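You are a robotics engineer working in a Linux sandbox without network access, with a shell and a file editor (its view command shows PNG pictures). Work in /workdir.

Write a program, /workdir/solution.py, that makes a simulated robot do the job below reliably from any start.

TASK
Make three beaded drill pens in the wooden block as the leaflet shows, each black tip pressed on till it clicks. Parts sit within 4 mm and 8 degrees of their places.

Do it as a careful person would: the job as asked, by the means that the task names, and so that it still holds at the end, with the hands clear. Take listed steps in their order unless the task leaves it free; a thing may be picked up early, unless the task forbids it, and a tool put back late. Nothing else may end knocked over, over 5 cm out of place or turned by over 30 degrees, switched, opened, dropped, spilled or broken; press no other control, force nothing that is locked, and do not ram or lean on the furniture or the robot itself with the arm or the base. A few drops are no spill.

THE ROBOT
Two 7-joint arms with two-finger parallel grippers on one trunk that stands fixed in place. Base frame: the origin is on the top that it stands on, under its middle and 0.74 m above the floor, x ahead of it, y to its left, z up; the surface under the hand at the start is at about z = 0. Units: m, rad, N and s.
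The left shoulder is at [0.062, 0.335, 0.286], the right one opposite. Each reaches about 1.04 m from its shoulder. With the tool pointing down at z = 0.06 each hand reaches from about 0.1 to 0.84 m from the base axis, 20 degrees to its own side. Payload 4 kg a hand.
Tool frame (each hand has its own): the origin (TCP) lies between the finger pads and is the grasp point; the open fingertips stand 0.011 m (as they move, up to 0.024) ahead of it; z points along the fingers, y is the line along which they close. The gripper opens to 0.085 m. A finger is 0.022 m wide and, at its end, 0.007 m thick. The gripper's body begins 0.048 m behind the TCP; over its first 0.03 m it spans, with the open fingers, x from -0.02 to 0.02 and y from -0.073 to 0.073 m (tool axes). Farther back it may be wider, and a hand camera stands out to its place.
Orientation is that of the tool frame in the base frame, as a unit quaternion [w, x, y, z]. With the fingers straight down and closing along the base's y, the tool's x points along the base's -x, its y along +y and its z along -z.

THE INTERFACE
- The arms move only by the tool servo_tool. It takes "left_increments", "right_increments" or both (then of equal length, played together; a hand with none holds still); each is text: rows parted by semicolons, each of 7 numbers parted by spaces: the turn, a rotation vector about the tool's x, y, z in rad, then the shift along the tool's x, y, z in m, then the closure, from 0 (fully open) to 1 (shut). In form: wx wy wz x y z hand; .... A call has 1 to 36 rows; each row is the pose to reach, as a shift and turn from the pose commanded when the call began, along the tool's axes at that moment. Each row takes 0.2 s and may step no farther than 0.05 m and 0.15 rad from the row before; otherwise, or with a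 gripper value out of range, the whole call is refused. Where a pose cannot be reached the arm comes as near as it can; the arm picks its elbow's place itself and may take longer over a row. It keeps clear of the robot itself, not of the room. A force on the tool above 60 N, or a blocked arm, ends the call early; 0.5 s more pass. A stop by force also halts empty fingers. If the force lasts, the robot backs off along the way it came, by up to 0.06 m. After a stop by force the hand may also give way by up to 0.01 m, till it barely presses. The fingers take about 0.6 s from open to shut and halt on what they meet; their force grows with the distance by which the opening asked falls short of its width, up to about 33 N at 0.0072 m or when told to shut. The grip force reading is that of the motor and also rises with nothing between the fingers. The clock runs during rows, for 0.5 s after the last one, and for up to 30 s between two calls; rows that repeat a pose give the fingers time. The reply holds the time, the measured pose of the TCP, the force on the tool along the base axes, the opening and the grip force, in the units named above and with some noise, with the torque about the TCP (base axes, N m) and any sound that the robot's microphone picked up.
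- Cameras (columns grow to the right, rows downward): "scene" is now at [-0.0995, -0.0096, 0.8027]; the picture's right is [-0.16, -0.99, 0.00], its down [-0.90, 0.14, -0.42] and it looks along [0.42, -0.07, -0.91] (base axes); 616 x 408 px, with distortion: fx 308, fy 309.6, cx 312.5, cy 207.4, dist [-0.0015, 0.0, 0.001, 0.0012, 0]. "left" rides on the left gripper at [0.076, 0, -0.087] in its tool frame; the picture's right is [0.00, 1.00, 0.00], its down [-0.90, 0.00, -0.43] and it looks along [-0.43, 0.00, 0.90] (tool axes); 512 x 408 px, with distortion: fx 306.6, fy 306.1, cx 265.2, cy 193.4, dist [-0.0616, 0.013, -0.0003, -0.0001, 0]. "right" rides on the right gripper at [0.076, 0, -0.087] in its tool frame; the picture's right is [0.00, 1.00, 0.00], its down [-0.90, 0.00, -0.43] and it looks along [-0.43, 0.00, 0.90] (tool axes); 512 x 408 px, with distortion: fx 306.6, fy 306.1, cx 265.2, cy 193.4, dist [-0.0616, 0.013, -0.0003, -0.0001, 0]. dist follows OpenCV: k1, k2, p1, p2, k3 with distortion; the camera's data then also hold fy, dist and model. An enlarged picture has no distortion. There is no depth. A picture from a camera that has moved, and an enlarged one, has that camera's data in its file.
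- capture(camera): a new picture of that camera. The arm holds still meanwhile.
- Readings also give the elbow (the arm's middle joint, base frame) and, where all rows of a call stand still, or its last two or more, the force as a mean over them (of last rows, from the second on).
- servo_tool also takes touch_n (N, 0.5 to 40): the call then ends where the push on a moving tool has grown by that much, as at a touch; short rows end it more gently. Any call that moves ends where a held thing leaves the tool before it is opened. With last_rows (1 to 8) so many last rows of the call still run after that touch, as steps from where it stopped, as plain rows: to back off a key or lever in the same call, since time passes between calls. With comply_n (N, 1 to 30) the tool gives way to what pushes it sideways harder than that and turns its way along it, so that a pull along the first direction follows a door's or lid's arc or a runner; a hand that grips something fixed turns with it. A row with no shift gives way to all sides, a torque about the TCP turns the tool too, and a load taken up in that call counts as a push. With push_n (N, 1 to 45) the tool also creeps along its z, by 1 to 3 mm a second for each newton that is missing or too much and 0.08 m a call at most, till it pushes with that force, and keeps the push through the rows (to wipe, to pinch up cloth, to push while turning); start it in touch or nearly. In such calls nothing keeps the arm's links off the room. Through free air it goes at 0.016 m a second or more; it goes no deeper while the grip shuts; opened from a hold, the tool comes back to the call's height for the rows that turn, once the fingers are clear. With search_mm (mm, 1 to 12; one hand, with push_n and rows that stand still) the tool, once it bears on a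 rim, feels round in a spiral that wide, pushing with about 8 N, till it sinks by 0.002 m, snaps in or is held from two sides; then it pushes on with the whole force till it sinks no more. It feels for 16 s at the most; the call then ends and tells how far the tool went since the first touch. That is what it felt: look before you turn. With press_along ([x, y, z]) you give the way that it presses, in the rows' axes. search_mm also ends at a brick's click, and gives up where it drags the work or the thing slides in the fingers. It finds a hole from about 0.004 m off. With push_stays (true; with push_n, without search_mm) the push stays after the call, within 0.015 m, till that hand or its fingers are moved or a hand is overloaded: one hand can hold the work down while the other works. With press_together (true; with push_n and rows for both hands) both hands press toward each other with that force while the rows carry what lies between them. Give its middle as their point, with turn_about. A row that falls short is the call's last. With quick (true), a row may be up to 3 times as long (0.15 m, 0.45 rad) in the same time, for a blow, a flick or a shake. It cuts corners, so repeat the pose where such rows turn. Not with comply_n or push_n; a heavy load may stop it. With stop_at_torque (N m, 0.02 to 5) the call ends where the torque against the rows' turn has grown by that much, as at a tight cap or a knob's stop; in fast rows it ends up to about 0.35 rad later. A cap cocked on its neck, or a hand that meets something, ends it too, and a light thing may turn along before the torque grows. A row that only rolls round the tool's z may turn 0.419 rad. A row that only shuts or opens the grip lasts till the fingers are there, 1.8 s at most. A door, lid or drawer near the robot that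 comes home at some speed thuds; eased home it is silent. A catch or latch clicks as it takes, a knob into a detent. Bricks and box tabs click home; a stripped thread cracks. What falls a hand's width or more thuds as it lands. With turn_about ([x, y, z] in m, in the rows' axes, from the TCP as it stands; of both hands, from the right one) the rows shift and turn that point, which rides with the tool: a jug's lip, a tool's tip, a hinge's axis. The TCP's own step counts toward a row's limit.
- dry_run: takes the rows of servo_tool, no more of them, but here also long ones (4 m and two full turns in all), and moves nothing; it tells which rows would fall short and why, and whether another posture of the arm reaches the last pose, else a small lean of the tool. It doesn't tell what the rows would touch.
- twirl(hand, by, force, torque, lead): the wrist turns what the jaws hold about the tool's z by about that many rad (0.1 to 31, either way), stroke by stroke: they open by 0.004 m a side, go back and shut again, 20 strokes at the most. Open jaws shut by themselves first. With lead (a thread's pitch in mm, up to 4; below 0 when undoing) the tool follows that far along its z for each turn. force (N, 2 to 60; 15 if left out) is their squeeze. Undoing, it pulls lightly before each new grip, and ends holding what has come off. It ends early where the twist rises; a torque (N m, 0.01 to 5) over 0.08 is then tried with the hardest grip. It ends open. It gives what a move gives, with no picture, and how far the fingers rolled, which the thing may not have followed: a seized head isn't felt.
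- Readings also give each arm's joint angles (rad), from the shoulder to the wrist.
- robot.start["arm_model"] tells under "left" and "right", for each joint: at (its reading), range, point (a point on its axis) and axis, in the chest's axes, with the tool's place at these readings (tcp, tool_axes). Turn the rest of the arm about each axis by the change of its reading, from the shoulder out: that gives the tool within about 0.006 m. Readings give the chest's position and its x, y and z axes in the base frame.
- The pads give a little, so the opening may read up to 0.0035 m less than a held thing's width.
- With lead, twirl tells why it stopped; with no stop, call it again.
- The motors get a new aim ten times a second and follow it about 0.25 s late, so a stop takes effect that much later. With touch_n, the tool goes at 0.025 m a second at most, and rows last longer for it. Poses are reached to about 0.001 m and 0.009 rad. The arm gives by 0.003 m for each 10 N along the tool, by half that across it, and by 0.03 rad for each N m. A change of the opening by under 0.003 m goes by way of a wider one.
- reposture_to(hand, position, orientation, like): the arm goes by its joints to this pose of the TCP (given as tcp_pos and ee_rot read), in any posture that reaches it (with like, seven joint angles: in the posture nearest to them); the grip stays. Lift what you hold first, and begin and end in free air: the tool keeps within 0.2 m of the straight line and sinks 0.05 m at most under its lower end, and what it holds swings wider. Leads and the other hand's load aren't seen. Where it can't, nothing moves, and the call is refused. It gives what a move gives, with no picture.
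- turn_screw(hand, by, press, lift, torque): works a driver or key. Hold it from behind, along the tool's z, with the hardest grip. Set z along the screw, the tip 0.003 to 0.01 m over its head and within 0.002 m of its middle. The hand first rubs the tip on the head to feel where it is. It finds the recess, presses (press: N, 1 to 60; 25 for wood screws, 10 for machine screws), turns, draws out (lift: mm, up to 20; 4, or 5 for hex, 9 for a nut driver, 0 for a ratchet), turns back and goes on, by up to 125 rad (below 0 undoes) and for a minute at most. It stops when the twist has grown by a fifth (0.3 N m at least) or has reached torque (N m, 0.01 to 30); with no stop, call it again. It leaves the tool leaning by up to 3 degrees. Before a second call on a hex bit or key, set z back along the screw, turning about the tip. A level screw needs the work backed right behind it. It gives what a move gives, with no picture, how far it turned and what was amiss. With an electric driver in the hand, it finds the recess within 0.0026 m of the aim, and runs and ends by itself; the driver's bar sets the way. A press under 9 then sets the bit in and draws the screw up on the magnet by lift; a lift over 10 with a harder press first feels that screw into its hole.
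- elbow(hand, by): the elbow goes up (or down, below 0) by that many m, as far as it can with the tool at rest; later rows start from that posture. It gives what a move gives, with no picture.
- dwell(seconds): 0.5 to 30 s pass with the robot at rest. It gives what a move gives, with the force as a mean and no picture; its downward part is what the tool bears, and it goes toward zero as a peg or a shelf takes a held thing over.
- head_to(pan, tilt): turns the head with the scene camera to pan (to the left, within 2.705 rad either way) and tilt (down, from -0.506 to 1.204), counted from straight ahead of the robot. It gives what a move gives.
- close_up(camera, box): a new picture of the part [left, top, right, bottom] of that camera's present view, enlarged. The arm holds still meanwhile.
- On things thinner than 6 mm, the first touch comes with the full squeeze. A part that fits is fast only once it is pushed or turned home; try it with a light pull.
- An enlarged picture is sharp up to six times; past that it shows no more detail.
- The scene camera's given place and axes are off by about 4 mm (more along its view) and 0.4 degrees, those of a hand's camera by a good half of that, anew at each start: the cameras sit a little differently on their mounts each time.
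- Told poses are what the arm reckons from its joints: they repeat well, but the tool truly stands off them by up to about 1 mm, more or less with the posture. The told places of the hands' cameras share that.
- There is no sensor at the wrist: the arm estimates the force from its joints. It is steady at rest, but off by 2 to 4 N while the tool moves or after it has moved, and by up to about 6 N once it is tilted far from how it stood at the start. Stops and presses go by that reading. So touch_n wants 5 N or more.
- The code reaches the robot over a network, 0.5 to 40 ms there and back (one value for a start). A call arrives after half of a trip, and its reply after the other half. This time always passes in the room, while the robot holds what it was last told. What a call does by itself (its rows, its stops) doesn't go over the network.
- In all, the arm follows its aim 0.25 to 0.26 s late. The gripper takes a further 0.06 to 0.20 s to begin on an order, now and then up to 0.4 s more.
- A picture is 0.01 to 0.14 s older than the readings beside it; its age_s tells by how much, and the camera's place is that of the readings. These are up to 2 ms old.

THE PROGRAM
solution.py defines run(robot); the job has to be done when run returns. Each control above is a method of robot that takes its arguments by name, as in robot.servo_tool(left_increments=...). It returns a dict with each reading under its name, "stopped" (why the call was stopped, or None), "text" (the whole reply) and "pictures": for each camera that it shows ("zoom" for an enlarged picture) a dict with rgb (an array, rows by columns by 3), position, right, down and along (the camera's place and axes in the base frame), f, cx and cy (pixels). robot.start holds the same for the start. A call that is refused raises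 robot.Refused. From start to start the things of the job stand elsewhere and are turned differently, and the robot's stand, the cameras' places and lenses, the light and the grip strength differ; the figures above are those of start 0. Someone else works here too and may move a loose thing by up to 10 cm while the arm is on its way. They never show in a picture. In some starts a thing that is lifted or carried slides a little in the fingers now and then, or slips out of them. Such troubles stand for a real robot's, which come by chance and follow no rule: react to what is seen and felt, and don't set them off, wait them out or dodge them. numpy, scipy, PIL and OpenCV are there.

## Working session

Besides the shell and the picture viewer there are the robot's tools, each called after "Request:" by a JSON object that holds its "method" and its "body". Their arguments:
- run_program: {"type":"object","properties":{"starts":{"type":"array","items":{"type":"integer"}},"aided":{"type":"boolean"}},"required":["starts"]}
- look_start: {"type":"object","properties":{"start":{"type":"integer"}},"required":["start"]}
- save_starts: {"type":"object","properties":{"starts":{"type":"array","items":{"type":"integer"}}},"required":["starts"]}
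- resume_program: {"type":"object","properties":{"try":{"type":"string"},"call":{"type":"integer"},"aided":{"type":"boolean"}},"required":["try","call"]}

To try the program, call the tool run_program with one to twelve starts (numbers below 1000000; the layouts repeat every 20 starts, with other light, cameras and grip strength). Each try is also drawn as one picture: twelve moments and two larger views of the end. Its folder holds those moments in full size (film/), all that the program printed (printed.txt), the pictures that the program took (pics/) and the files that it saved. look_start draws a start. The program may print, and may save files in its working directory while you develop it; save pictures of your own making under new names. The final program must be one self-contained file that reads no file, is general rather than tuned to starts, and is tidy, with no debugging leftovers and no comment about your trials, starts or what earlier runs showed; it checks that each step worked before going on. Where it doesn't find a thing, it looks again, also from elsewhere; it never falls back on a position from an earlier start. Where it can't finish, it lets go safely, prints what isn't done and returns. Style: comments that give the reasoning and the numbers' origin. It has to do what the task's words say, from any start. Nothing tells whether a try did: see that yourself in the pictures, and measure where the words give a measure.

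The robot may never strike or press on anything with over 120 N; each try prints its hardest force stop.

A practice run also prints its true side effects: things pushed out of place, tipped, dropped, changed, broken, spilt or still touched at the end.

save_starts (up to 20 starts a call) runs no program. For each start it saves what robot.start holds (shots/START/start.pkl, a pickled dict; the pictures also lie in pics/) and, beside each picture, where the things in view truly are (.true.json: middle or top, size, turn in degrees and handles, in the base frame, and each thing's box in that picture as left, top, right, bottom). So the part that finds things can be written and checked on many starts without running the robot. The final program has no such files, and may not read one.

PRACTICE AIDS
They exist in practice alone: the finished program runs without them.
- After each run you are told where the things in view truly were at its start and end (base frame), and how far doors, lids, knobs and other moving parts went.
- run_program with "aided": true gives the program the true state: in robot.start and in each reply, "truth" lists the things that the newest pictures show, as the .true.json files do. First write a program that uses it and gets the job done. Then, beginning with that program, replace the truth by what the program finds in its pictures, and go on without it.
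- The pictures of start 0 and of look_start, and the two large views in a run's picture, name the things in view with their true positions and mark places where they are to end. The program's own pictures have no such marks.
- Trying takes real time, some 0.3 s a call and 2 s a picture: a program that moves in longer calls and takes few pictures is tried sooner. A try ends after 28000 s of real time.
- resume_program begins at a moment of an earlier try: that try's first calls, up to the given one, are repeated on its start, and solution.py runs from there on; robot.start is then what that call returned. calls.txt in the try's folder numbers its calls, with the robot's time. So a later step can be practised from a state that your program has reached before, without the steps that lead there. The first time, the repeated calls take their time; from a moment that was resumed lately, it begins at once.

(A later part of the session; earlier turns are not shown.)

```bash
cd /workdir; cat dev/p0_head.py dev/p1_geom.py dev/p2_arm.py
```

```text
"""Make three beaded drill pens in the wooden block."""

from collections import Counter
from dataclasses import dataclass, field, replace

import cv2
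import numpy as np
from scipy.spatial import ConvexHull
from scipy.spatial.transform import Rotation


# ------------------------------------------------------------------------------------------------
# Geometry. A pose is a 4 x 4 matrix; most helpers also take stacks of them.
# ------------------------------------------------------------------------------------------------

X, Y, Z = np.eye(3)


def unit(v):
    v = np.asarray(v, float)
    return v / np.maximum(np.linalg.norm(v, axis=-1, keepdims=True), 1e-12)


def wrap(angle, period=2 * np.pi):
    return (angle + period / 2) % period - period / 2


def grid(*ranges):
    return [values.ravel() for values in np.meshgrid(*(np.arange(*limits) for limits in ranges))]


def turn(axis, angle):
    """Rotation matrix about an axis; a stack of them for an array of angles."""
    angle = np.asarray(angle, float)
    vectors = (angle[..., None] * unit(axis)).reshape(-1, 3)
    return Rotation.from_rotvec(vectors).as_matrix().reshape(angle.shape + (3, 3))


def pose(position=(0, 0, 0), rotation=np.eye(3)):
    position, rotation = np.asarray(position, float), np.asarray(rotation, float)
    result = np.zeros(np.broadcast_shapes(position.shape[:-1], rotation.shape[:-2]) + (4, 4))
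    result[..., :3, :3], result[..., :3, 3], result[..., 3, 3] = rotation, position, 1
    return result


def apply(frame, points):
    return np.asarray(points) @ np.swapaxes(frame[..., :3, :3], -1, -2) + frame[..., None, :3, 3]


def shifted(frame, by):
    return pose(frame[..., :3, 3] + by, frame[..., :3, :3])


def frame_along(axis, hint=X):
    """A rotation whose z is the given axis and whose x is as near to the hint as it can be."""
    z = unit(axis)
    y = np.cross(z, hint)
    y = unit(y if np.linalg.norm(y) > 1e-3 else np.cross(z, [0.3, 0.8, 0.5]))
    return np.column_stack([np.cross(y, z), y, z])


def tool_rotation(bearing, tilt=0.0):
    """Fingers down, the camera on the side of this compass bearing; a tilt lifts the camera."""
    return turn(Z, bearing) @ np.diag([1.0, -1.0, -1.0]) @ turn(Y, tilt)


def gap(a, b):
    """Distance and angle between two poses."""
    cosine = (np.einsum("...ij,...ij", a[..., :3, :3], b[..., :3, :3]) - 1) / 2
    return np.linalg.norm(a[..., :3, 3] - b[..., :3, 3], axis=-1), np.arccos(np.clip(cosine, -1, 1))


def straight(a, b, step, angle_step=0.1):
    """Evenly spaced poses after a, up to and including b."""
    distance, angle = gap(a, b)
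    count = int(max(distance / step, angle / angle_step)) + 1
    share = np.arange(1, count + 1)[:, None] / count
    change = Rotation.from_matrix(b[:3, :3] @ a[:3, :3].T).as_rotvec()
    return pose(a[:3, 3] + share * (b[:3, 3] - a[:3, 3]),
                Rotation.from_rotvec(share * change).as_matrix() @ a[:3, :3])


# ------------------------------------------------------------------------------------------------
# The robot's body. The lengths and signs are those of robot.start["arm_model"] with all joints at
# zero; its sideways offsets of under 7 mm are left out, since this model only judges reach and
# clearance. The hand's outline was measured in pictures that the other hand took of it.
# ------------------------------------------------------------------------------------------------

HANDS = ("left", "right")
SHOULDER = {"left": np.array([0.06, 0.33, 0.2857]), "right": np.array([0.06, -0.33, 0.2857])}
JOINT_SIGN = {"left": np.array([-1, 1, 1, 1, 1, 1, 1]), "right": np.array([1, 1, -1, 1, -1, 1, -1])}
UPPER_ARM, FOREARM, WRIST_TO_TCP = 0.4208, 0.3143, 0.3095
JOINT_LIMIT = np.array([3.054, 2.199, 3.054, 2.530, 3.054, 2.042, 3.054])
JOINT_SPARE = np.array([0.35, 0.15, 0.35, 0.06, 0.35, 0.12, 0.40])
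HALF_TURN = np.diag([-1.0, -1.0, 1.0])
FULL_OPENING = 0.085
CAMERA_AT, CAMERA_LOOKS = np.array([0.076, 0, -0.087]), unit([-0.43, 0, 0.903])


def other(hand):
    return HANDS[1 - HANDS.index(hand)]


def forward(hand, joints):
    """Elbow, wrist and tool pose for joint readings."""
    a = np.moveaxis(np.asarray(joints) * JOINT_SIGN[hand], -1, 0)
    upper = turn(Z, a[0]) @ turn(Y, a[1])
    fore = upper @ turn(Z, a[2]) @ turn(Y, a[3])
    tool = fore @ turn(Z, a[4]) @ turn(Y, a[5]) @ turn(Z, a[6]) @ HALF_TURN
    elbow = SHOULDER[hand] + UPPER_ARM * upper[..., 2]
    wrist = elbow + FOREARM * fore[..., 2]
    return elbow, wrist, pose(wrist + WRIST_TO_TCP * tool[..., 2], tool)


def inverse(hand, tool):
    """Joint readings with the elbow straight above the line from shoulder to wrist, and how far
    (rad) they stay inside their working range; that is negative for a pose out of reach."""
    reach = tool[..., :3, 3] - WRIST_TO_TCP * tool[..., :3, 2] - SHOULDER[hand]
    span = np.linalg.norm(reach, axis=-1)
    bend = np.arccos(np.clip((span**2 - UPPER_ARM**2 - FOREARM**2) / (2 * UPPER_ARM * FOREARM), -1, 1))
    swing = np.arctan2(reach[..., 1], reach[..., 0])
    lean = np.arccos(reach[..., 2] / span) - np.arctan2(FOREARM * np.sin(bend),
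                                                        UPPER_ARM + FOREARM * np.cos(bend))
    rest = np.swapaxes(turn(Z, swing) @ turn(Y, lean + bend), -1, -2) @ tool[..., :3, :3] @ HALF_TURN
    joints = np.stack([swing, lean, 0 * swing, bend, np.arctan2(rest[..., 1, 2], rest[..., 0, 2]),
                       np.arccos(np.clip(rest[..., 2, 2], -1, 1)),
                       np.arctan2(rest[..., 2, 1], -rest[..., 2, 0])], -1) * JOINT_SIGN[hand]
    spare = np.min(JOINT_LIMIT - JOINT_SPARE - np.abs(joints), axis=-1)
    # A stretched elbow or a straight wrist is a singular posture, where joints would have to race.
    return joints, np.minimum(spare, np.minimum(joints[..., 3] - 0.35, joints[..., 5] - 0.35))


def fingertips(opening):
    """How far the fingertips stand ahead of the TCP: they swing on links 57 mm long."""
    return -0.0328 + np.sqrt(0.0572**2 - (np.asarray(opening) / 2 - 0.0056) ** 2)


def hand_spheres(opening):
    """The hand as rows of x, y, z, radius and the berth that each piece is to be given."""
    tip, face = fingertips(opening), opening / 2
    knuckle = np.array([face + 0.020, tip - 0.049])
    spheres = []
    for side in (1, -1):
        for back in (0.0035, 0.008):
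            spheres += [(x, side * (face + 0.0035), tip - back, 0.0037, 0.001)
                        for x in (-0.0078, -0.0026, 0.0026, 0.0078)]
        for back in (0.013, 0.021, 0.029, 0.037):
            spheres += [(x, side * (face + 0.0066), tip - back, 0.007, 0.002) for x in (-0.005, 0.005)]
        for share in (0, 0.33, 0.67, 1):
            y, z = knuckle + share * (np.array([0.057, -0.075]) - knuckle)
            spheres += [(x, side * y, z, 0.014, 0.004) for x in (-0.007, 0.007)]
        for y, z in ((face + 0.010, tip - 0.048), (face / 2 + 0.015, -0.045), (0.022, -0.060), (0.006, -0.058)):
            spheres += [(x, side * y, z, 0.010, 0.002) for x in (-0.010, 0.010)]
        spheres += [(0, side * 0.022, -0.080, 0.025, 0.004), (0.068, side * 0.030, -0.158, 0.025, 0.006)]
    spheres += [(0, 0, z, 0.041, 0.006) for z in (-0.100, -0.130, -0.160, -0.200, -0.240, -0.275)]
    spheres += [(0.085, 0, -0.099, 0.023, 0.006), (0.055, 0, -0.120, 0.014, 0.006),
                (0.066, 0, -0.158, 0.025, 0.006), (-0.036, 0, -0.101, 0.026, 0.004), (0, 0, -0.058, 0.010, 0.002)]
    return np.array(spheres)


def arm_spheres(hand, elbow, wrist):
    """Upper arm and forearm in the same form, in the base frame."""
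    share = np.linspace(0, 1, 6)[:, None]
    elbow, wrist = elbow[..., None, :], wrist[..., None, :]
    centres = np.concatenate([SHOULDER[hand] + share[2:] * (elbow - SHOULDER[hand]),
                              elbow + share[1:] * (wrist - elbow)], axis=-2)
    return np.concatenate([centres, np.broadcast_to([0.055, 0.010], centres.shape[:-1] + (2,))], -1)


def placed(spheres, frames):
    centres = apply(frames, spheres[:, :3])
    return np.concatenate([centres, np.broadcast_to(spheres[:, 3:], centres.shape[:-1] + (2,))], -1)


@dataclass
class Solid:
    """An obstacle: a box with these half sizes, or the upright cylinder that fits in it."""
    frame: np.ndarray
    half: np.ndarray
    is_round: bool = False

    def __post_init__(self):
        self.extent = np.abs(self.frame[:3, :3]) @ self.half

    def distance(self, points):
        x, y, z = np.moveaxis(np.abs((points - self.frame[:3, 3]) @ self.frame[:3, :3]), -1, 0)
        if self.is_round:
            x, y = 0, np.sqrt(x * x + y * y)
        return np.sqrt(sum(np.maximum(value - half, 0) ** 2 for value, half in zip((x, y, z), self.half)))


def box(frame, low, high):
    low, high = np.asarray(low, float), np.asarray(high, float)
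    return Solid(frame @ pose((low + high) / 2), (high - low) / 2)


def cylinder(start, end, radius):
    start, end = np.asarray(start, float), np.asarray(end, float)
    half = np.array([radius, radius, np.linalg.norm(end - start) / 2])
    return Solid(pose((start + end) / 2, frame_along(end - start)), half, True)


def arm_solids(hand, joints):
    """A resting arm as an obstacle; its shoulder is wider than the column that carries it."""
    elbow, wrist, tool = forward(hand, joints)
    upper, fore = unit(elbow - SHOULDER[hand]), unit(wrist - elbow)
    return [cylinder(SHOULDER[hand] - 0.05 * upper, elbow + 0.05 * upper, 0.062),
            cylinder(elbow - 0.05 * fore, wrist + 0.05 * fore, 0.058),
            box(tool, [-0.06, -0.08, -0.36], [0.11, 0.08, 0.025])]


# The columns under the shoulders, and the head's pole with its foot and bracket.
TRUNK = [cylinder(top * [1, 1, 0], top + 0.045 * Z, 0.048) for top in SHOULDER.values()] + [
    cylinder([0, 0, 0], [0, 0, 0.045], 0.051),
    box(np.eye(4), [-0.10, -0.03, 0.04], [0.074, 0.03, 0.11]),
    cylinder([0, 0, 0.1], [-0.12, 0, 0.75], 0.03),
    box(np.eye(4), [-0.20, -0.08, 0.72], [-0.04, 0.08, 0.9])]


def clearance(spheres, solids, enough=0.03):
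    """For each set of spheres, the least room that is left beyond their berths."""
    room = np.full(len(spheres), enough)
    if len(spheres):
        centres, reach = spheres[..., :3], spheres[0, :, 3] + spheres[0, :, 4]
        low, high = centres.min(0), centres.max(0)
        middles, extents = np.array([(solid.frame[:3, 3], solid.extent) for solid in solids]).swapaxes(0, 1)[:, :, None]
        apart = (np.abs(middles - (low + high) / 2) - extents - (high - low) / 2).max(-1)
        for solid, near in zip(solids, apart < reach + enough):
            if near.any():
                room = np.minimum(room, np.min(solid.distance(centres[:, near]) - reach[near], axis=-1))
    return room


def hidden(eye, points, solids):
    """Whether one of the solids stands between the eye and each of the points."""
    sight = (eye - points)[..., None, :]
    along = np.geomspace(0.004, 0.8 * np.linalg.norm(sight, axis=-1).min(), 60)
    line = points[..., None, :] + unit(sight) * along[:, None]
    return np.any([solid.distance(line).min(-1) < 0.002 for solid in solids], axis=0)


def follow(hand, joints, path):
    """The joint readings along a path of tool poses. The arm picks its elbow's place by turning its
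    joints as little as it can, so the pseudo-inverse foretells it."""
    nudges, course = np.vstack([np.zeros(7), 1e-5 * np.eye(7)]), []
    for target in path:
        for _ in range(2):
            poses = np.concatenate([forward(hand, joints + nudges)[2], target[None]])
            turns = Rotation.from_matrix(poses[1:, :3, :3] @ poses[0, :3, :3].T).as_rotvec()
            steps = np.hstack([poses[1:, :3, 3] - poses[0, :3, 3], turns])
            jacobian = steps[:7].T / 1e-5
            joints = joints + jacobian.T @ np.linalg.solve(jacobian @ jacobian.T + 1e-5 * np.eye(6), steps[7])
        course.append(joints)
    return np.array(course)
```

```bash
cd /workdir; cat dev/p3_view.py dev/p4_kit.py dev/p4b_fingers.py
```

```text
# ------------------------------------------------------------------------------------------------
# Pictures, and fitting a thing's known edges to them
# ------------------------------------------------------------------------------------------------

DIRECTIONS = 8      # edges are sorted by their direction into so many maps


class View:
    """A picture with its camera. The correction moves the told camera pose to the true one."""

    def __init__(self, picture, correction=np.eye(4)):
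        self.rgb = picture["rgb"]
        axes = np.column_stack([picture["right"], picture["down"], picture["along"]])
        self.told = pose(picture["position"], Rotation.from_matrix(axes).as_matrix())
        self.frame = self.told @ correction
        self.focal = np.array([picture["f"], picture.get("fy", picture["f"])])
        self.centre = np.array([picture["cx"], picture["cy"]])
        self.distortion = np.array(picture.get("dist", np.zeros(5)), float)
        self.size = np.array(self.rgb.shape[1::-1])
        # In logarithms, light and colour cast become offsets; the 12 keeps the grain in the dark down.
        self.tones = np.log(self.rgb.astype(np.float32) + 12)
        self.thin_edges, self.edge_maps = None, {}

    @property
    def position(self):
        return self.frame[:3, 3]

    def depth(self, points):
        return (np.asarray(points) - self.position) @ self.frame[:3, 2]

    def scale(self, point):
        """Pixels per metre at this point."""
        return self.focal[0] / max(self.depth(point), 1e-3)

    def project(self, points):
        local = (np.asarray(points) - self.position) @ self.frame[:3, :3]
        flat = local[..., :2] / np.maximum(local[..., 2:], 1e-3)
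        if self.distortion.any():
            k1, k2, p1, p2, k3 = self.distortion
            x, y = flat[..., 0], flat[..., 1]
            r2 = np.minimum(x * x + y * y, 3.0)
            radial = 1 + r2 * (k1 + r2 * (k2 + r2 * k3))
            flat = np.stack([x * radial + 2 * p1 * x * y + p2 * (r2 + 2 * x * x),
                             y * radial + p1 * (r2 + 2 * y * y) + 2 * p2 * x * y], -1)
        return flat * self.focal + self.centre

    def ray(self, pixel):
        flat = (np.asarray(pixel, float) - self.centre) / self.focal
        if self.distortion.any():
            flat = cv2.undistortPoints(flat.reshape(-1, 1, 2), np.eye(3), self.distortion).reshape(flat.shape)
        return unit(np.concatenate([flat, np.ones_like(flat[..., :1])], -1) @ self.frame[:3, :3].T)

    def level_with(self, point, height):
        """Where the line of sight through the point passes this height."""
        sight = point - self.position
        return self.position + sight * (height - self.position[2]) / sight[2]

    def inside(self, pixels, border=0):
        return np.all((pixels >= border) & (pixels <= self.size - 1 - border), axis=-1)

    def tones_at(self, points):
        """The tones at a two-dimensional array of points."""
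        pixels = self.project(points).astype(np.float32)
        return cv2.remap(self.tones, pixels, None, cv2.INTER_LINEAR, borderMode=cv2.BORDER_REPLICATE)

    def find_edges(self):
        """Edges one pixel wide, with their direction and a strength from 0 to 1. A change of hue counts
        for more than one of brightness, which every shadow has."""
        smooth = cv2.GaussianBlur(self.tones, (0, 0), 1.1)
        grey = smooth.mean(-1, keepdims=True)
        channels = np.concatenate([grey, 1.6 * (smooth - grey)], -1)
        dx, dy = (cv2.Sobel(channels, -1, *order, scale=1 / 8) for order in ((1, 0), (0, 1)))
        xx, yy, xy = (dx * dx).sum(-1), (dy * dy).sum(-1), (dx * dy).sum(-1)
        angle = np.arctan2(2 * xy, xx - yy) / 2
        steep = np.sqrt((xx + yy + np.hypot(xx - yy, 2 * xy)) / 2)
        grid = np.stack(np.meshgrid(*map(np.arange, self.size)), -1).astype(np.float32)
        step = np.stack([np.cos(angle), np.sin(angle)], -1)
        ridge = np.all([steep >= cv2.remap(steep, grid + side * step, None, cv2.INTER_LINEAR)
                        for side in (1, -1)], axis=0)
        above_grain = np.maximum(steep - 2 * np.median(steep), 0) * ridge
        rows, columns = np.nonzero(above_grain)
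        strength = above_grain[rows, columns]
        return rows, columns, angle[rows, columns], strength / (strength + 0.015)

    def edges(self, blur):
        """How near each pixel is to an edge of each direction, to within about blur pixels; with the
        factor by which these maps are smaller than the picture."""
        level = max(int(round(np.log2(blur))), 0)
        if level not in self.edge_maps:
            self.thin_edges = self.thin_edges or self.find_edges()
            rows, columns, angle, strength = self.thin_edges
            shrink = 2 ** max(level - 1, 0)
            sigma = 2**level / shrink
            maps = np.zeros((DIRECTIONS, *(self.size[::-1] // shrink + 2)), np.float32)
            cells = tuple(np.rint(index / shrink).astype(int) for index in (rows, columns))
            for k, layer in enumerate(maps):
                np.add.at(layer, cells, strength * np.cos(angle - k * np.pi / DIRECTIONS) ** 8)
                layer[:] = cv2.GaussianBlur(layer, (0, 0), sigma) * np.sqrt(2 * np.pi) * sigma / shrink
            self.edge_maps[level] = np.minimum(maps, 0.9), shrink
        return self.edge_maps[level]


class Model:
    """Convex bodies, and flat marks given as (outline, normal), as points along all their edges."""

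    def __init__(self, bodies=(), marks=(), spacing=0.001):
        self.planes, edges = [], []
        for corners in bodies:
            hull = ConvexHull(corners)
            self.planes.append(np.unique(hull.equations.round(7), axis=0))
            for face, corner in zip(*np.nonzero(hull.neighbors > np.arange(len(hull.neighbors))[:, None])):
                normals = hull.equations[[face, hull.neighbors[face, corner]], :3]
                if normals[0] @ normals[1] < 0.9999:
                    edges.append((*corners[np.delete(hull.simplices[face], corner)], *normals))
        for outline, normal in marks:
            edges += [(a, b, normal, normal) for a, b in zip(outline, outline[1:])]
        start, end, first, second = np.swapaxes(np.array(edges), 0, 1)
        counts = np.ceil(np.linalg.norm(end - start, axis=-1) / spacing).astype(int)
        edge = np.repeat(np.arange(len(edges)), counts)
        self.steps = ((end - start) / counts[:, None])[edge]
        self.points = start[edge] + self.steps * np.concatenate([np.arange(n) + 0.5 for n in counts])[:, None]
        self.normals = np.array([first[edge], second[edge]])
        # Inside the outline, an edge shows only if it is a mark or a crease of over 25 degrees.
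        bend = (first * second).sum(-1)[edge]
        self.inner_weight = np.where(bend > 0.9999, 1.0, np.where(bend < 0.9, 0.4, 0))
        # A mark may lie at the bottom of a countersink, which the convex bodies don't have.
        self.surface = self.points + 0.002 * (bend > 0.9999)[:, None] * self.normals[0]

    def hides(self, frame, eye, points):
        """Which of the points lie behind these bodies. They count as a little smaller than they are,
        so as not to hide their own surface."""
        local = apply(np.linalg.inv(frame), np.vstack([eye, points]))
        hidden = np.zeros(len(points), bool)
        for planes in self.planes:
            slope = (local[1:] - local[0]) @ planes[:, :3].T
            meets = -(planes[:, :3] @ local[0] + planes[:, 3] + 0.0002) / np.where(slope == 0, 1e-12, slope)
            enters = np.where(slope < 0, meets, 0).max(-1)
            hidden |= enters < np.where(slope >= 0, meets, 1).min(-1).clip(max=1)
        return hidden

    def seen(self, frame, view, cover):
        """The edge points in view: their places, their directions in the picture and their weights."""
        facing = ((apply(np.linalg.inv(frame), [view.position]) - self.points) * self.normals).sum(-1) > 0
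        weights = np.where(facing[0] != facing[1], 1.0, facing[0] * self.inner_weight)
        keep = np.flatnonzero(weights)
        points, steps = apply(frame, self.points[keep]), self.steps[keep] @ frame[:3, :3].T
        pixels = view.project(points)
        along = view.project(points + steps) - pixels
        shown = view.inside(pixels, 2)
        shown[shown] = ~self.hides(frame, view.position, apply(frame, self.surface[keep[shown]]))
        for model, place in cover:
            shown[shown] = ~model.hides(place, view.position, points[shown])
        across = np.arctan2(along[:, 1], along[:, 0]) + np.pi / 2
        directions = np.rint(across / np.pi * DIRECTIONS).astype(int) % DIRECTIONS
        return points[shown], directions[shown], (weights[keep] * np.linalg.norm(along, axis=-1))[shown]


class Fit:
    """The search for a model's pose near a guess. It may shift along and turn about the given axes by
    about the six spreads. Each stage draws poses at random, keeps the tenth that lies best on the
    picture's edges, and draws again round those; later stages use sharper edges."""

    def __init__(self, model, guess, spread, axes=np.eye(3)):
        self.model, self.guess, self.spread, self.axes = model, guess, np.asarray(spread, float), axes
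        self.mean, self.scatter, self.score = np.zeros(6), np.eye(6), 0.0
        self.random = np.random.default_rng(0)

    def pose_at(self, offset):
        shift, twist = (offset * self.spread).reshape(2, 3) @ self.axes.T
        return pose(self.guess[:3, 3] + shift, Rotation.from_rotvec(twist).as_matrix() @ self.guess[:3, :3])

    @property
    def frame(self):
        return self.pose_at(self.mean)

    def scorer(self, view, cover, blur, most_points):
        """A function that scores many offsets at once, taking the edges to move in step with them."""
        frame = self.frame
        points, directions, weights = self.model.seen(frame, view, cover)
        if len(points) < 8:
            return lambda offsets: np.zeros(len(offsets))
        pick = slice(None, None, len(points) // most_points + 1)
        points, directions, weights = points[pick], directions[pick], weights[pick] / weights[pick].sum()
        maps, shrink = view.edges(blur * view.scale(points.mean(0)))
        nudged = np.array([self.pose_at(self.mean + nudge) for nudge in 0.01 * np.eye(6)]) @ np.linalg.inv(frame)
        pixels, mean = view.project(points) / shrink, self.mean
        slopes = ((view.project(apply(nudged, points)) / shrink - pixels) / 0.01).reshape(6, -1)

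        def score(offsets):
            moved = pixels + ((offsets - mean) @ slopes).reshape(len(offsets), -1, 2)
            cells = np.rint(moved).astype(int).clip(0, np.array(maps.shape[:0:-1]) - 1)
            return maps[directions, cells[..., 1], cells[..., 0]] @ weights
        return score

    def refine(self, views, blurs, cover=(), draws=400):
        for blur in blurs:
            scorers = [self.scorer(view, cover, blur, draws // 2) for view in views]
            for _ in range(3):
                offsets = self.mean + self.random.standard_normal((draws, 6)) @ np.linalg.cholesky(self.scatter).T
                scores = np.mean([score(offsets) for score in scorers], axis=0) - 0.004 * (offsets**2).sum(-1)
                best = offsets[np.argsort(scores)[-draws // 10:]] - self.mean
                self.mean = self.mean + best.mean(0)
                self.scatter = 0.15 * self.scatter + 0.85 * best.T @ best / len(best)
        self.score = np.mean([self.scorer(view, cover, blurs[-1], 1000)(self.mean[None])[0] for view in views])
        return self


def best_fit(fits, views, blurs, cover=(), draws=300):
    """Refine rival guesses side by side, and drop the worse half of them after each stage."""
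    for blur in blurs:
        fits = sorted((fit.refine(views, [blur], cover, draws) for fit in fits), key=lambda fit: -fit.score)
        fits = fits[:max(len(fits) // 2, 3)]
    return fits[0]


# ------------------------------------------------------------------------------------------------
# The kit. All sizes were measured in enlarged pictures. A part's frame sits in its middle, with z
# along its axis, pointing up when the part is in its place.
# ------------------------------------------------------------------------------------------------

def lathe(profile, facets):
    """The corners of a turned body, from (height, radius) pairs in mm."""
    around = np.arange(facets) * 2 * np.pi / facets
    return np.array([(r * np.cos(a), r * np.sin(a), z) for z, r in profile for a in around]) / 1000


def rings(height, radius, facets):
    """The rims of a bore at the lower and the upper end, as marks."""
    closed = np.arange(facets + 1) % facets
    return [(lathe([(end * height, radius)], facets)[closed], end * Z) for end in (-1, 1)]


@dataclass(eq=False)
class Shape:
    kind: str
    pieces: list        # convex bodies, as their corners
    marks: list
    stretches: list     # where the fingers may hold it: width, and from where to where along the axis
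    period: float       # the turn about the axis after which it looks the same; 0 if it is round
    reversible: bool    # whether both ends are alike

    def __post_init__(self):
        self.corners = np.vstack(self.pieces)
        self.foot, self.length = self.corners[:, 2].min(), np.ptp(self.corners[:, 2])
        self.radius = np.hypot(self.corners[:, 0], self.corners[:, 1]).max()
        self.width = max(width for width, _, _ in self.stretches)
        self.model = Model(self.pieces, self.marks)

    def solids(self, frame):
        return [cylinder(*apply(frame, np.outer([piece[:, 2].min(), piece[:, 2].max()], Z)),
                         np.hypot(piece[:, 0], piece[:, 1]).max()) for piece in self.pieces]

    def spheres(self, frame):
        heights = np.linspace(-0.5, 0.5, 7) * max(self.length - 2 * self.radius, 0)
        return placed(np.array([(0, 0, z, self.radius, 0.003) for z in heights]), frame)


BARREL = Shape("barrel", [lathe([(-60.3, 1.15), (-53.5, 1.15)], 16),                    # brass nib
                          lathe([(-53.5, 2), (-46, 5), (9.5, 5)], 24),                  # body
                          lathe([(-28.5, 7.5), (-25.5, 7.5)], 24),                      # collar
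                          lathe([(9.5, 1.4), (58.8, 1.4), (60.3, 0.7)], 16)],           # rod
               [], [(0.0028, 0.0095, 0.058), (0.010, -0.0255, 0.0095)], 0, False)
GRIP = Shape("grip", [lathe([(-17, 7.5), (-13, 9), (13, 9), (17, 7.5)], 24)],
             rings(16, 5.3, 24), [(0.018, -0.013, 0.013)], 0, True)
TALL_BEAD = Shape("bead", [lathe([(-7.5, 5.5), (-4.6, 8.5), (4.6, 8.5), (7.5, 5.5)], 12)],
                  rings(7.5, 3.3, 12) + rings(6, 1.9, 12), [(0.0164, -0.0046, 0.0046)], np.pi / 6, True)
WIDE_BEAD = Shape("bead", [lathe([(-6.5, 7), (-3.7, 9.5), (3.7, 9.5), (6.5, 7)], 8)],
                  rings(6.5, 3.3, 8) + rings(5.1, 1.9, 8), [(0.0176, -0.0037, 0.0037)], np.pi / 4, True)
BLADE = np.array([(x, y, z) for x in (-1.3, 1.3) for y in (-5.2, 5.2) for z in (3.3, 11)]) / 1000
TIP = Shape("tip", [lathe([(-12, 6.75), (1.8, 6.75)], 24), BLADE], rings(12, 3.3, 24)[:1],
            [(0.0135, -0.012, 0.0018)], np.pi, False)
COLLAR_AT = -0.0285

# The leaflet's steps 2 to 7, each for the left, the middle and the right pen.
STEPS = [("silver",) * 3, ("lilac",) * 3, ("red", "green", "purple"), ("orange", "teal", "pink"),
         ("yellow", "blue", "white"), ("black",) * 3]
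SHAPE_OF = {colour: shape for step, shape in
            zip(STEPS, (BARREL, GRIP, TALL_BEAD, WIDE_BEAD, TALL_BEAD, TIP)) for colour in step}


@dataclass(eq=False)
class Part:
    colour: str
    frame: np.ndarray
    score: float = 1.0      # how well the picture that showed it bore it out

    @property
    def shape(self):
        return SHAPE_OF[self.colour]

    @property
    def position(self):
        return self.frame[:3, 3]

    @property
    def axis(self):
        return self.frame[:3, 2]

    @property
    def upright(self):
        return abs(self.axis[2]) > 0.995

    @property
    def name(self):
        return f"{self.colour} {self.shape.kind}"


# The bench's frame lies on the table under the block's middle hole, with y along the row of holes.
BOARD_TOP, BLOCK_TOP = 0.009, 0.049
BODY_TOP, ROD_TOP = BLOCK_TOP - COLLAR_AT + np.array([0.0098, 0.0603])     # of a barrel in its hole
BOARD = ([-0.100, -0.400, 0], [0.160, 0.400, BOARD_TOP])
BLOCK = ([-0.052, -0.105, BOARD_TOP], [0.028, 0.105, BLOCK_TOP])
TRAY = ([-0.135, 0.434, 0], [0.43, 0.70, 0.062])
TABLE = ([-0.375, -0.570, -0.2], [0.44, 0.70, 0])       # walls stand behind it and to its right
HOLES = np.array([(0, y, BLOCK_TOP) for y in (0.065, 0, -0.065)])
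DOTS = np.array([hole - x * X for hole in HOLES for x in (0.0185, 0.030, 0.0415)])     # the colour legend
RAILS, SLOTS = (-0.0336, 0.0095), (0.160, 0.220, 0.280)
# A barrel lies in a slot with its nib forward, or turned round about the middle between the rails.
RACK = np.array([pose([np.mean(RAILS) + 0.017 * way, y, 0.034], frame_along(way * X, Z))
                 for y in SLOTS for way in (-1, 1)])


def cuboid(low, high):
    return np.array([(x, y, z) for x in (low[0], high[0]) for y in (low[1], high[1]) for z in (low[2], high[2])])


def rectangle(left, right, bottom, top):
    return np.array([(0, left, bottom), (0, right, bottom), (0, right, top), (0, left, top), (0, left, bottom)]), -X


RACK_BOXES = [([x - 0.004, 0.140, BOARD_TOP], [x + 0.004, 0.300, 0.0292]) for x in RAILS] + [
    ([x - 0.004, y - 0.0095, 0.0292], [x + 0.004, y + 0.0095, 0.0340]) for x in RAILS for y in SLOTS]     # cheeks
CIRCLES = [(centre + rings(1, 5.1, 24)[1][0] * [1, 1, 0], Z) for centre in (*HOLES, *DOTS)]
BLOCK_MODEL = Model([cuboid(*BLOCK)], CIRCLES, 0.002)
BOARD_MODEL = Model([cuboid(*corners) for corners in (BOARD, *RACK_BOXES[:2])], [], 0.003)
BENCH_MODEL = Model([cuboid(*corners) for corners in (BLOCK, BOARD, *RACK_BOXES[:2])], CIRCLES, 0.003)
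# The leaflet is an A3 sheet that leans back; the dark view from above is at its lower right.
LEAFLET_LEAN, SHEET, PANEL = 0.56, (0.210, -0.210, 0.003, 0.300), (-0.010, -0.190, 0.014, 0.081)
LEAFLET_MODEL = Model([], [rectangle(*SHEET), rectangle(*PANEL)], 0.004)


@dataclass
class Bench:
    """Everything that stands on the table."""
    frame: np.ndarray                                       # of the board
    block: np.ndarray                                       # the same, till the loose block is shifted
    leaflet: np.ndarray                                     # middle of its foot, z up its face
    loose: list = field(default_factory=list)
    pens: list = field(default_factory=lambda: [[], [], []])
    decoys: list = field(default_factory=list)              # what a close look showed not to be a part

    @property
    def parts(self):
        return self.loose + sum(self.pens, [])

    def point(self, *local):
        return apply(self.frame, [local])[0]

    def local(self, corners, points):
        """The points in the frame that these corners are given in."""
        frame = self.block if corners is BLOCK else self.frame
        return (np.asarray(points) - frame[:3, 3]) @ frame[:3, :3]

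    def over(self, corners, point, border=0.0):
        at = self.local(corners, point)[:2]
        return np.all(at > np.subtract(corners[0][:2], border)) and np.all(at < np.add(corners[1][:2], border))

    def move_block(self, frame):
        for part in sum(self.pens, []):
            part.frame = frame @ np.linalg.inv(self.block) @ part.frame
        self.block = frame

    def seat(self, pen, shape):
        """The place of the next part on this pen, turned as the leaflet's view from above has it. The
        grip rests on the barrel's collar, the first bead on the top of its body."""
        if shape is BARREL:
            height = -COLLAR_AT
        elif shape is GRIP:
            height = 0.003 - shape.foot
        else:
            height = BODY_TOP - BLOCK_TOP + sum(part.shape.length for part in self.pens[pen][2:]) - shape.foot
        return self.block @ pose(HOLES[pen] + height * Z)

    def missing(self, colour):
        """How many parts of this colour the pens still lack."""
        return sum(STEPS, ()).count(colour) - sum(part.colour == colour for part in sum(self.pens, []))

    def furniture(self):
        return [box(self.frame, *corners) for corners in (
            BOARD, TRAY, ([-1, -1, -0.2], [1, 1.5, 0]), ([-1, -1, 0], [1, TABLE[0][1], 2]),
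            ([TABLE[1][0], -1, 0], [1, 1.5, 2]), ([-0.11, 0.47, 0], [0.43, 1.2, 0.11]))     # cloths in the tray
        ] + [box(self.block, *BLOCK), box(self.leaflet, [-0.003, -0.215, 0], [0.05, 0.215, 0.303])]

    def solids(self, without=None):
        solids = self.furniture() + [box(self.frame, *corners) for corners in RACK_BOXES]
        for x in (-0.050, 0.010, 0.070):
            solids.append(cylinder(self.point(x, 0.360, 0), self.point(x, 0.360, 0.026), 0.004))
        for x in (-0.055, 0, 0.055):
            solids += [cylinder(self.point(x, y, 0), self.point(x, y, 0.015), 0.002)
                       for y in (-0.160, -0.215, -0.270, -0.340)]
        return solids + [solid for part in self.parts if part is not without
                         for solid in part.shape.solids(part.frame)]

    def cover(self, point, without=()):
        """The things near this point, which may hide some of what is there."""
        return [(BOARD_MODEL, self.frame), (BLOCK_MODEL, self.block)] + [
            (part.shape.model, part.frame) for part in self.parts
            if part not in without and np.linalg.norm((part.position - point)[:2]) < 0.08]


def slab(outline, low, high):
    """A flat body between two values of y, from its outline in x and z."""
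    return np.array([(x, y, z) for x, z in outline for y in (low, high)])


def finger_model(opening, pads_only=False):
    """The fingers in the tool's frame. A pad is 22 by 37 mm with rounded corners; a pale stripe runs
    along its side, from 1.6 to 6.6 mm behind its face."""
    face, tip = opening / 2, fingertips(opening)
    rear, quarter = tip - 0.0372, np.linspace(0, np.pi / 2, 5)
    corner = np.column_stack([0.0066 + 0.0044 * np.cos(quarter), tip - 0.0044 * (1 - np.sin(quarter))])
    outline = np.vstack([corner, corner * [-1, 1], [(0.011, rear), (-0.011, rear)]])
    bodies = [slab(outline, face, face + 0.0066),
              slab([(x, z) for x in (-0.007, 0.007) for z in (tip - 0.006, rear)], face + 0.0066, face + 0.013),
              slab([(x, z) for x in (-0.014, 0.014) for z in (rear - 0.003, -0.05)], face + 0.003, face + 0.03)]
    stripe = np.array([(0.011, face + 0.0016, z) for z in (tip - 0.0044, rear)])
    mirrors = ([1, 1, 1], [1, -1, 1])
    return Model([body * mirror for body in bodies[:1 if pads_only else 3] for mirror in mirrors],
                 [(stripe * mirror, X) for mirror in mirrors])


def camera_correction(views, tool):
    """Where a hand's camera truly sits, told by where it sees the open pads. This also leaves out the
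    arm's own error, which the told camera pose shares with the told tool pose."""
    pads = finger_model(FULL_OPENING, pads_only=True)
    pads.points = pads.points - CAMERA_AT
    told = tool @ pose(CAMERA_AT)
    fit = Fit(pads, told, [0.0025] * 3 + [0.003] * 3, tool[:3, :3]).refine(
        views, (0.003, 0.0015, 0.0008, 0.0004, 0.0002, 0.0001), draws=1000)
    camera = views[0].told
    return np.linalg.inv(camera) @ told @ np.linalg.inv(fit.frame) @ camera, fit.score
```

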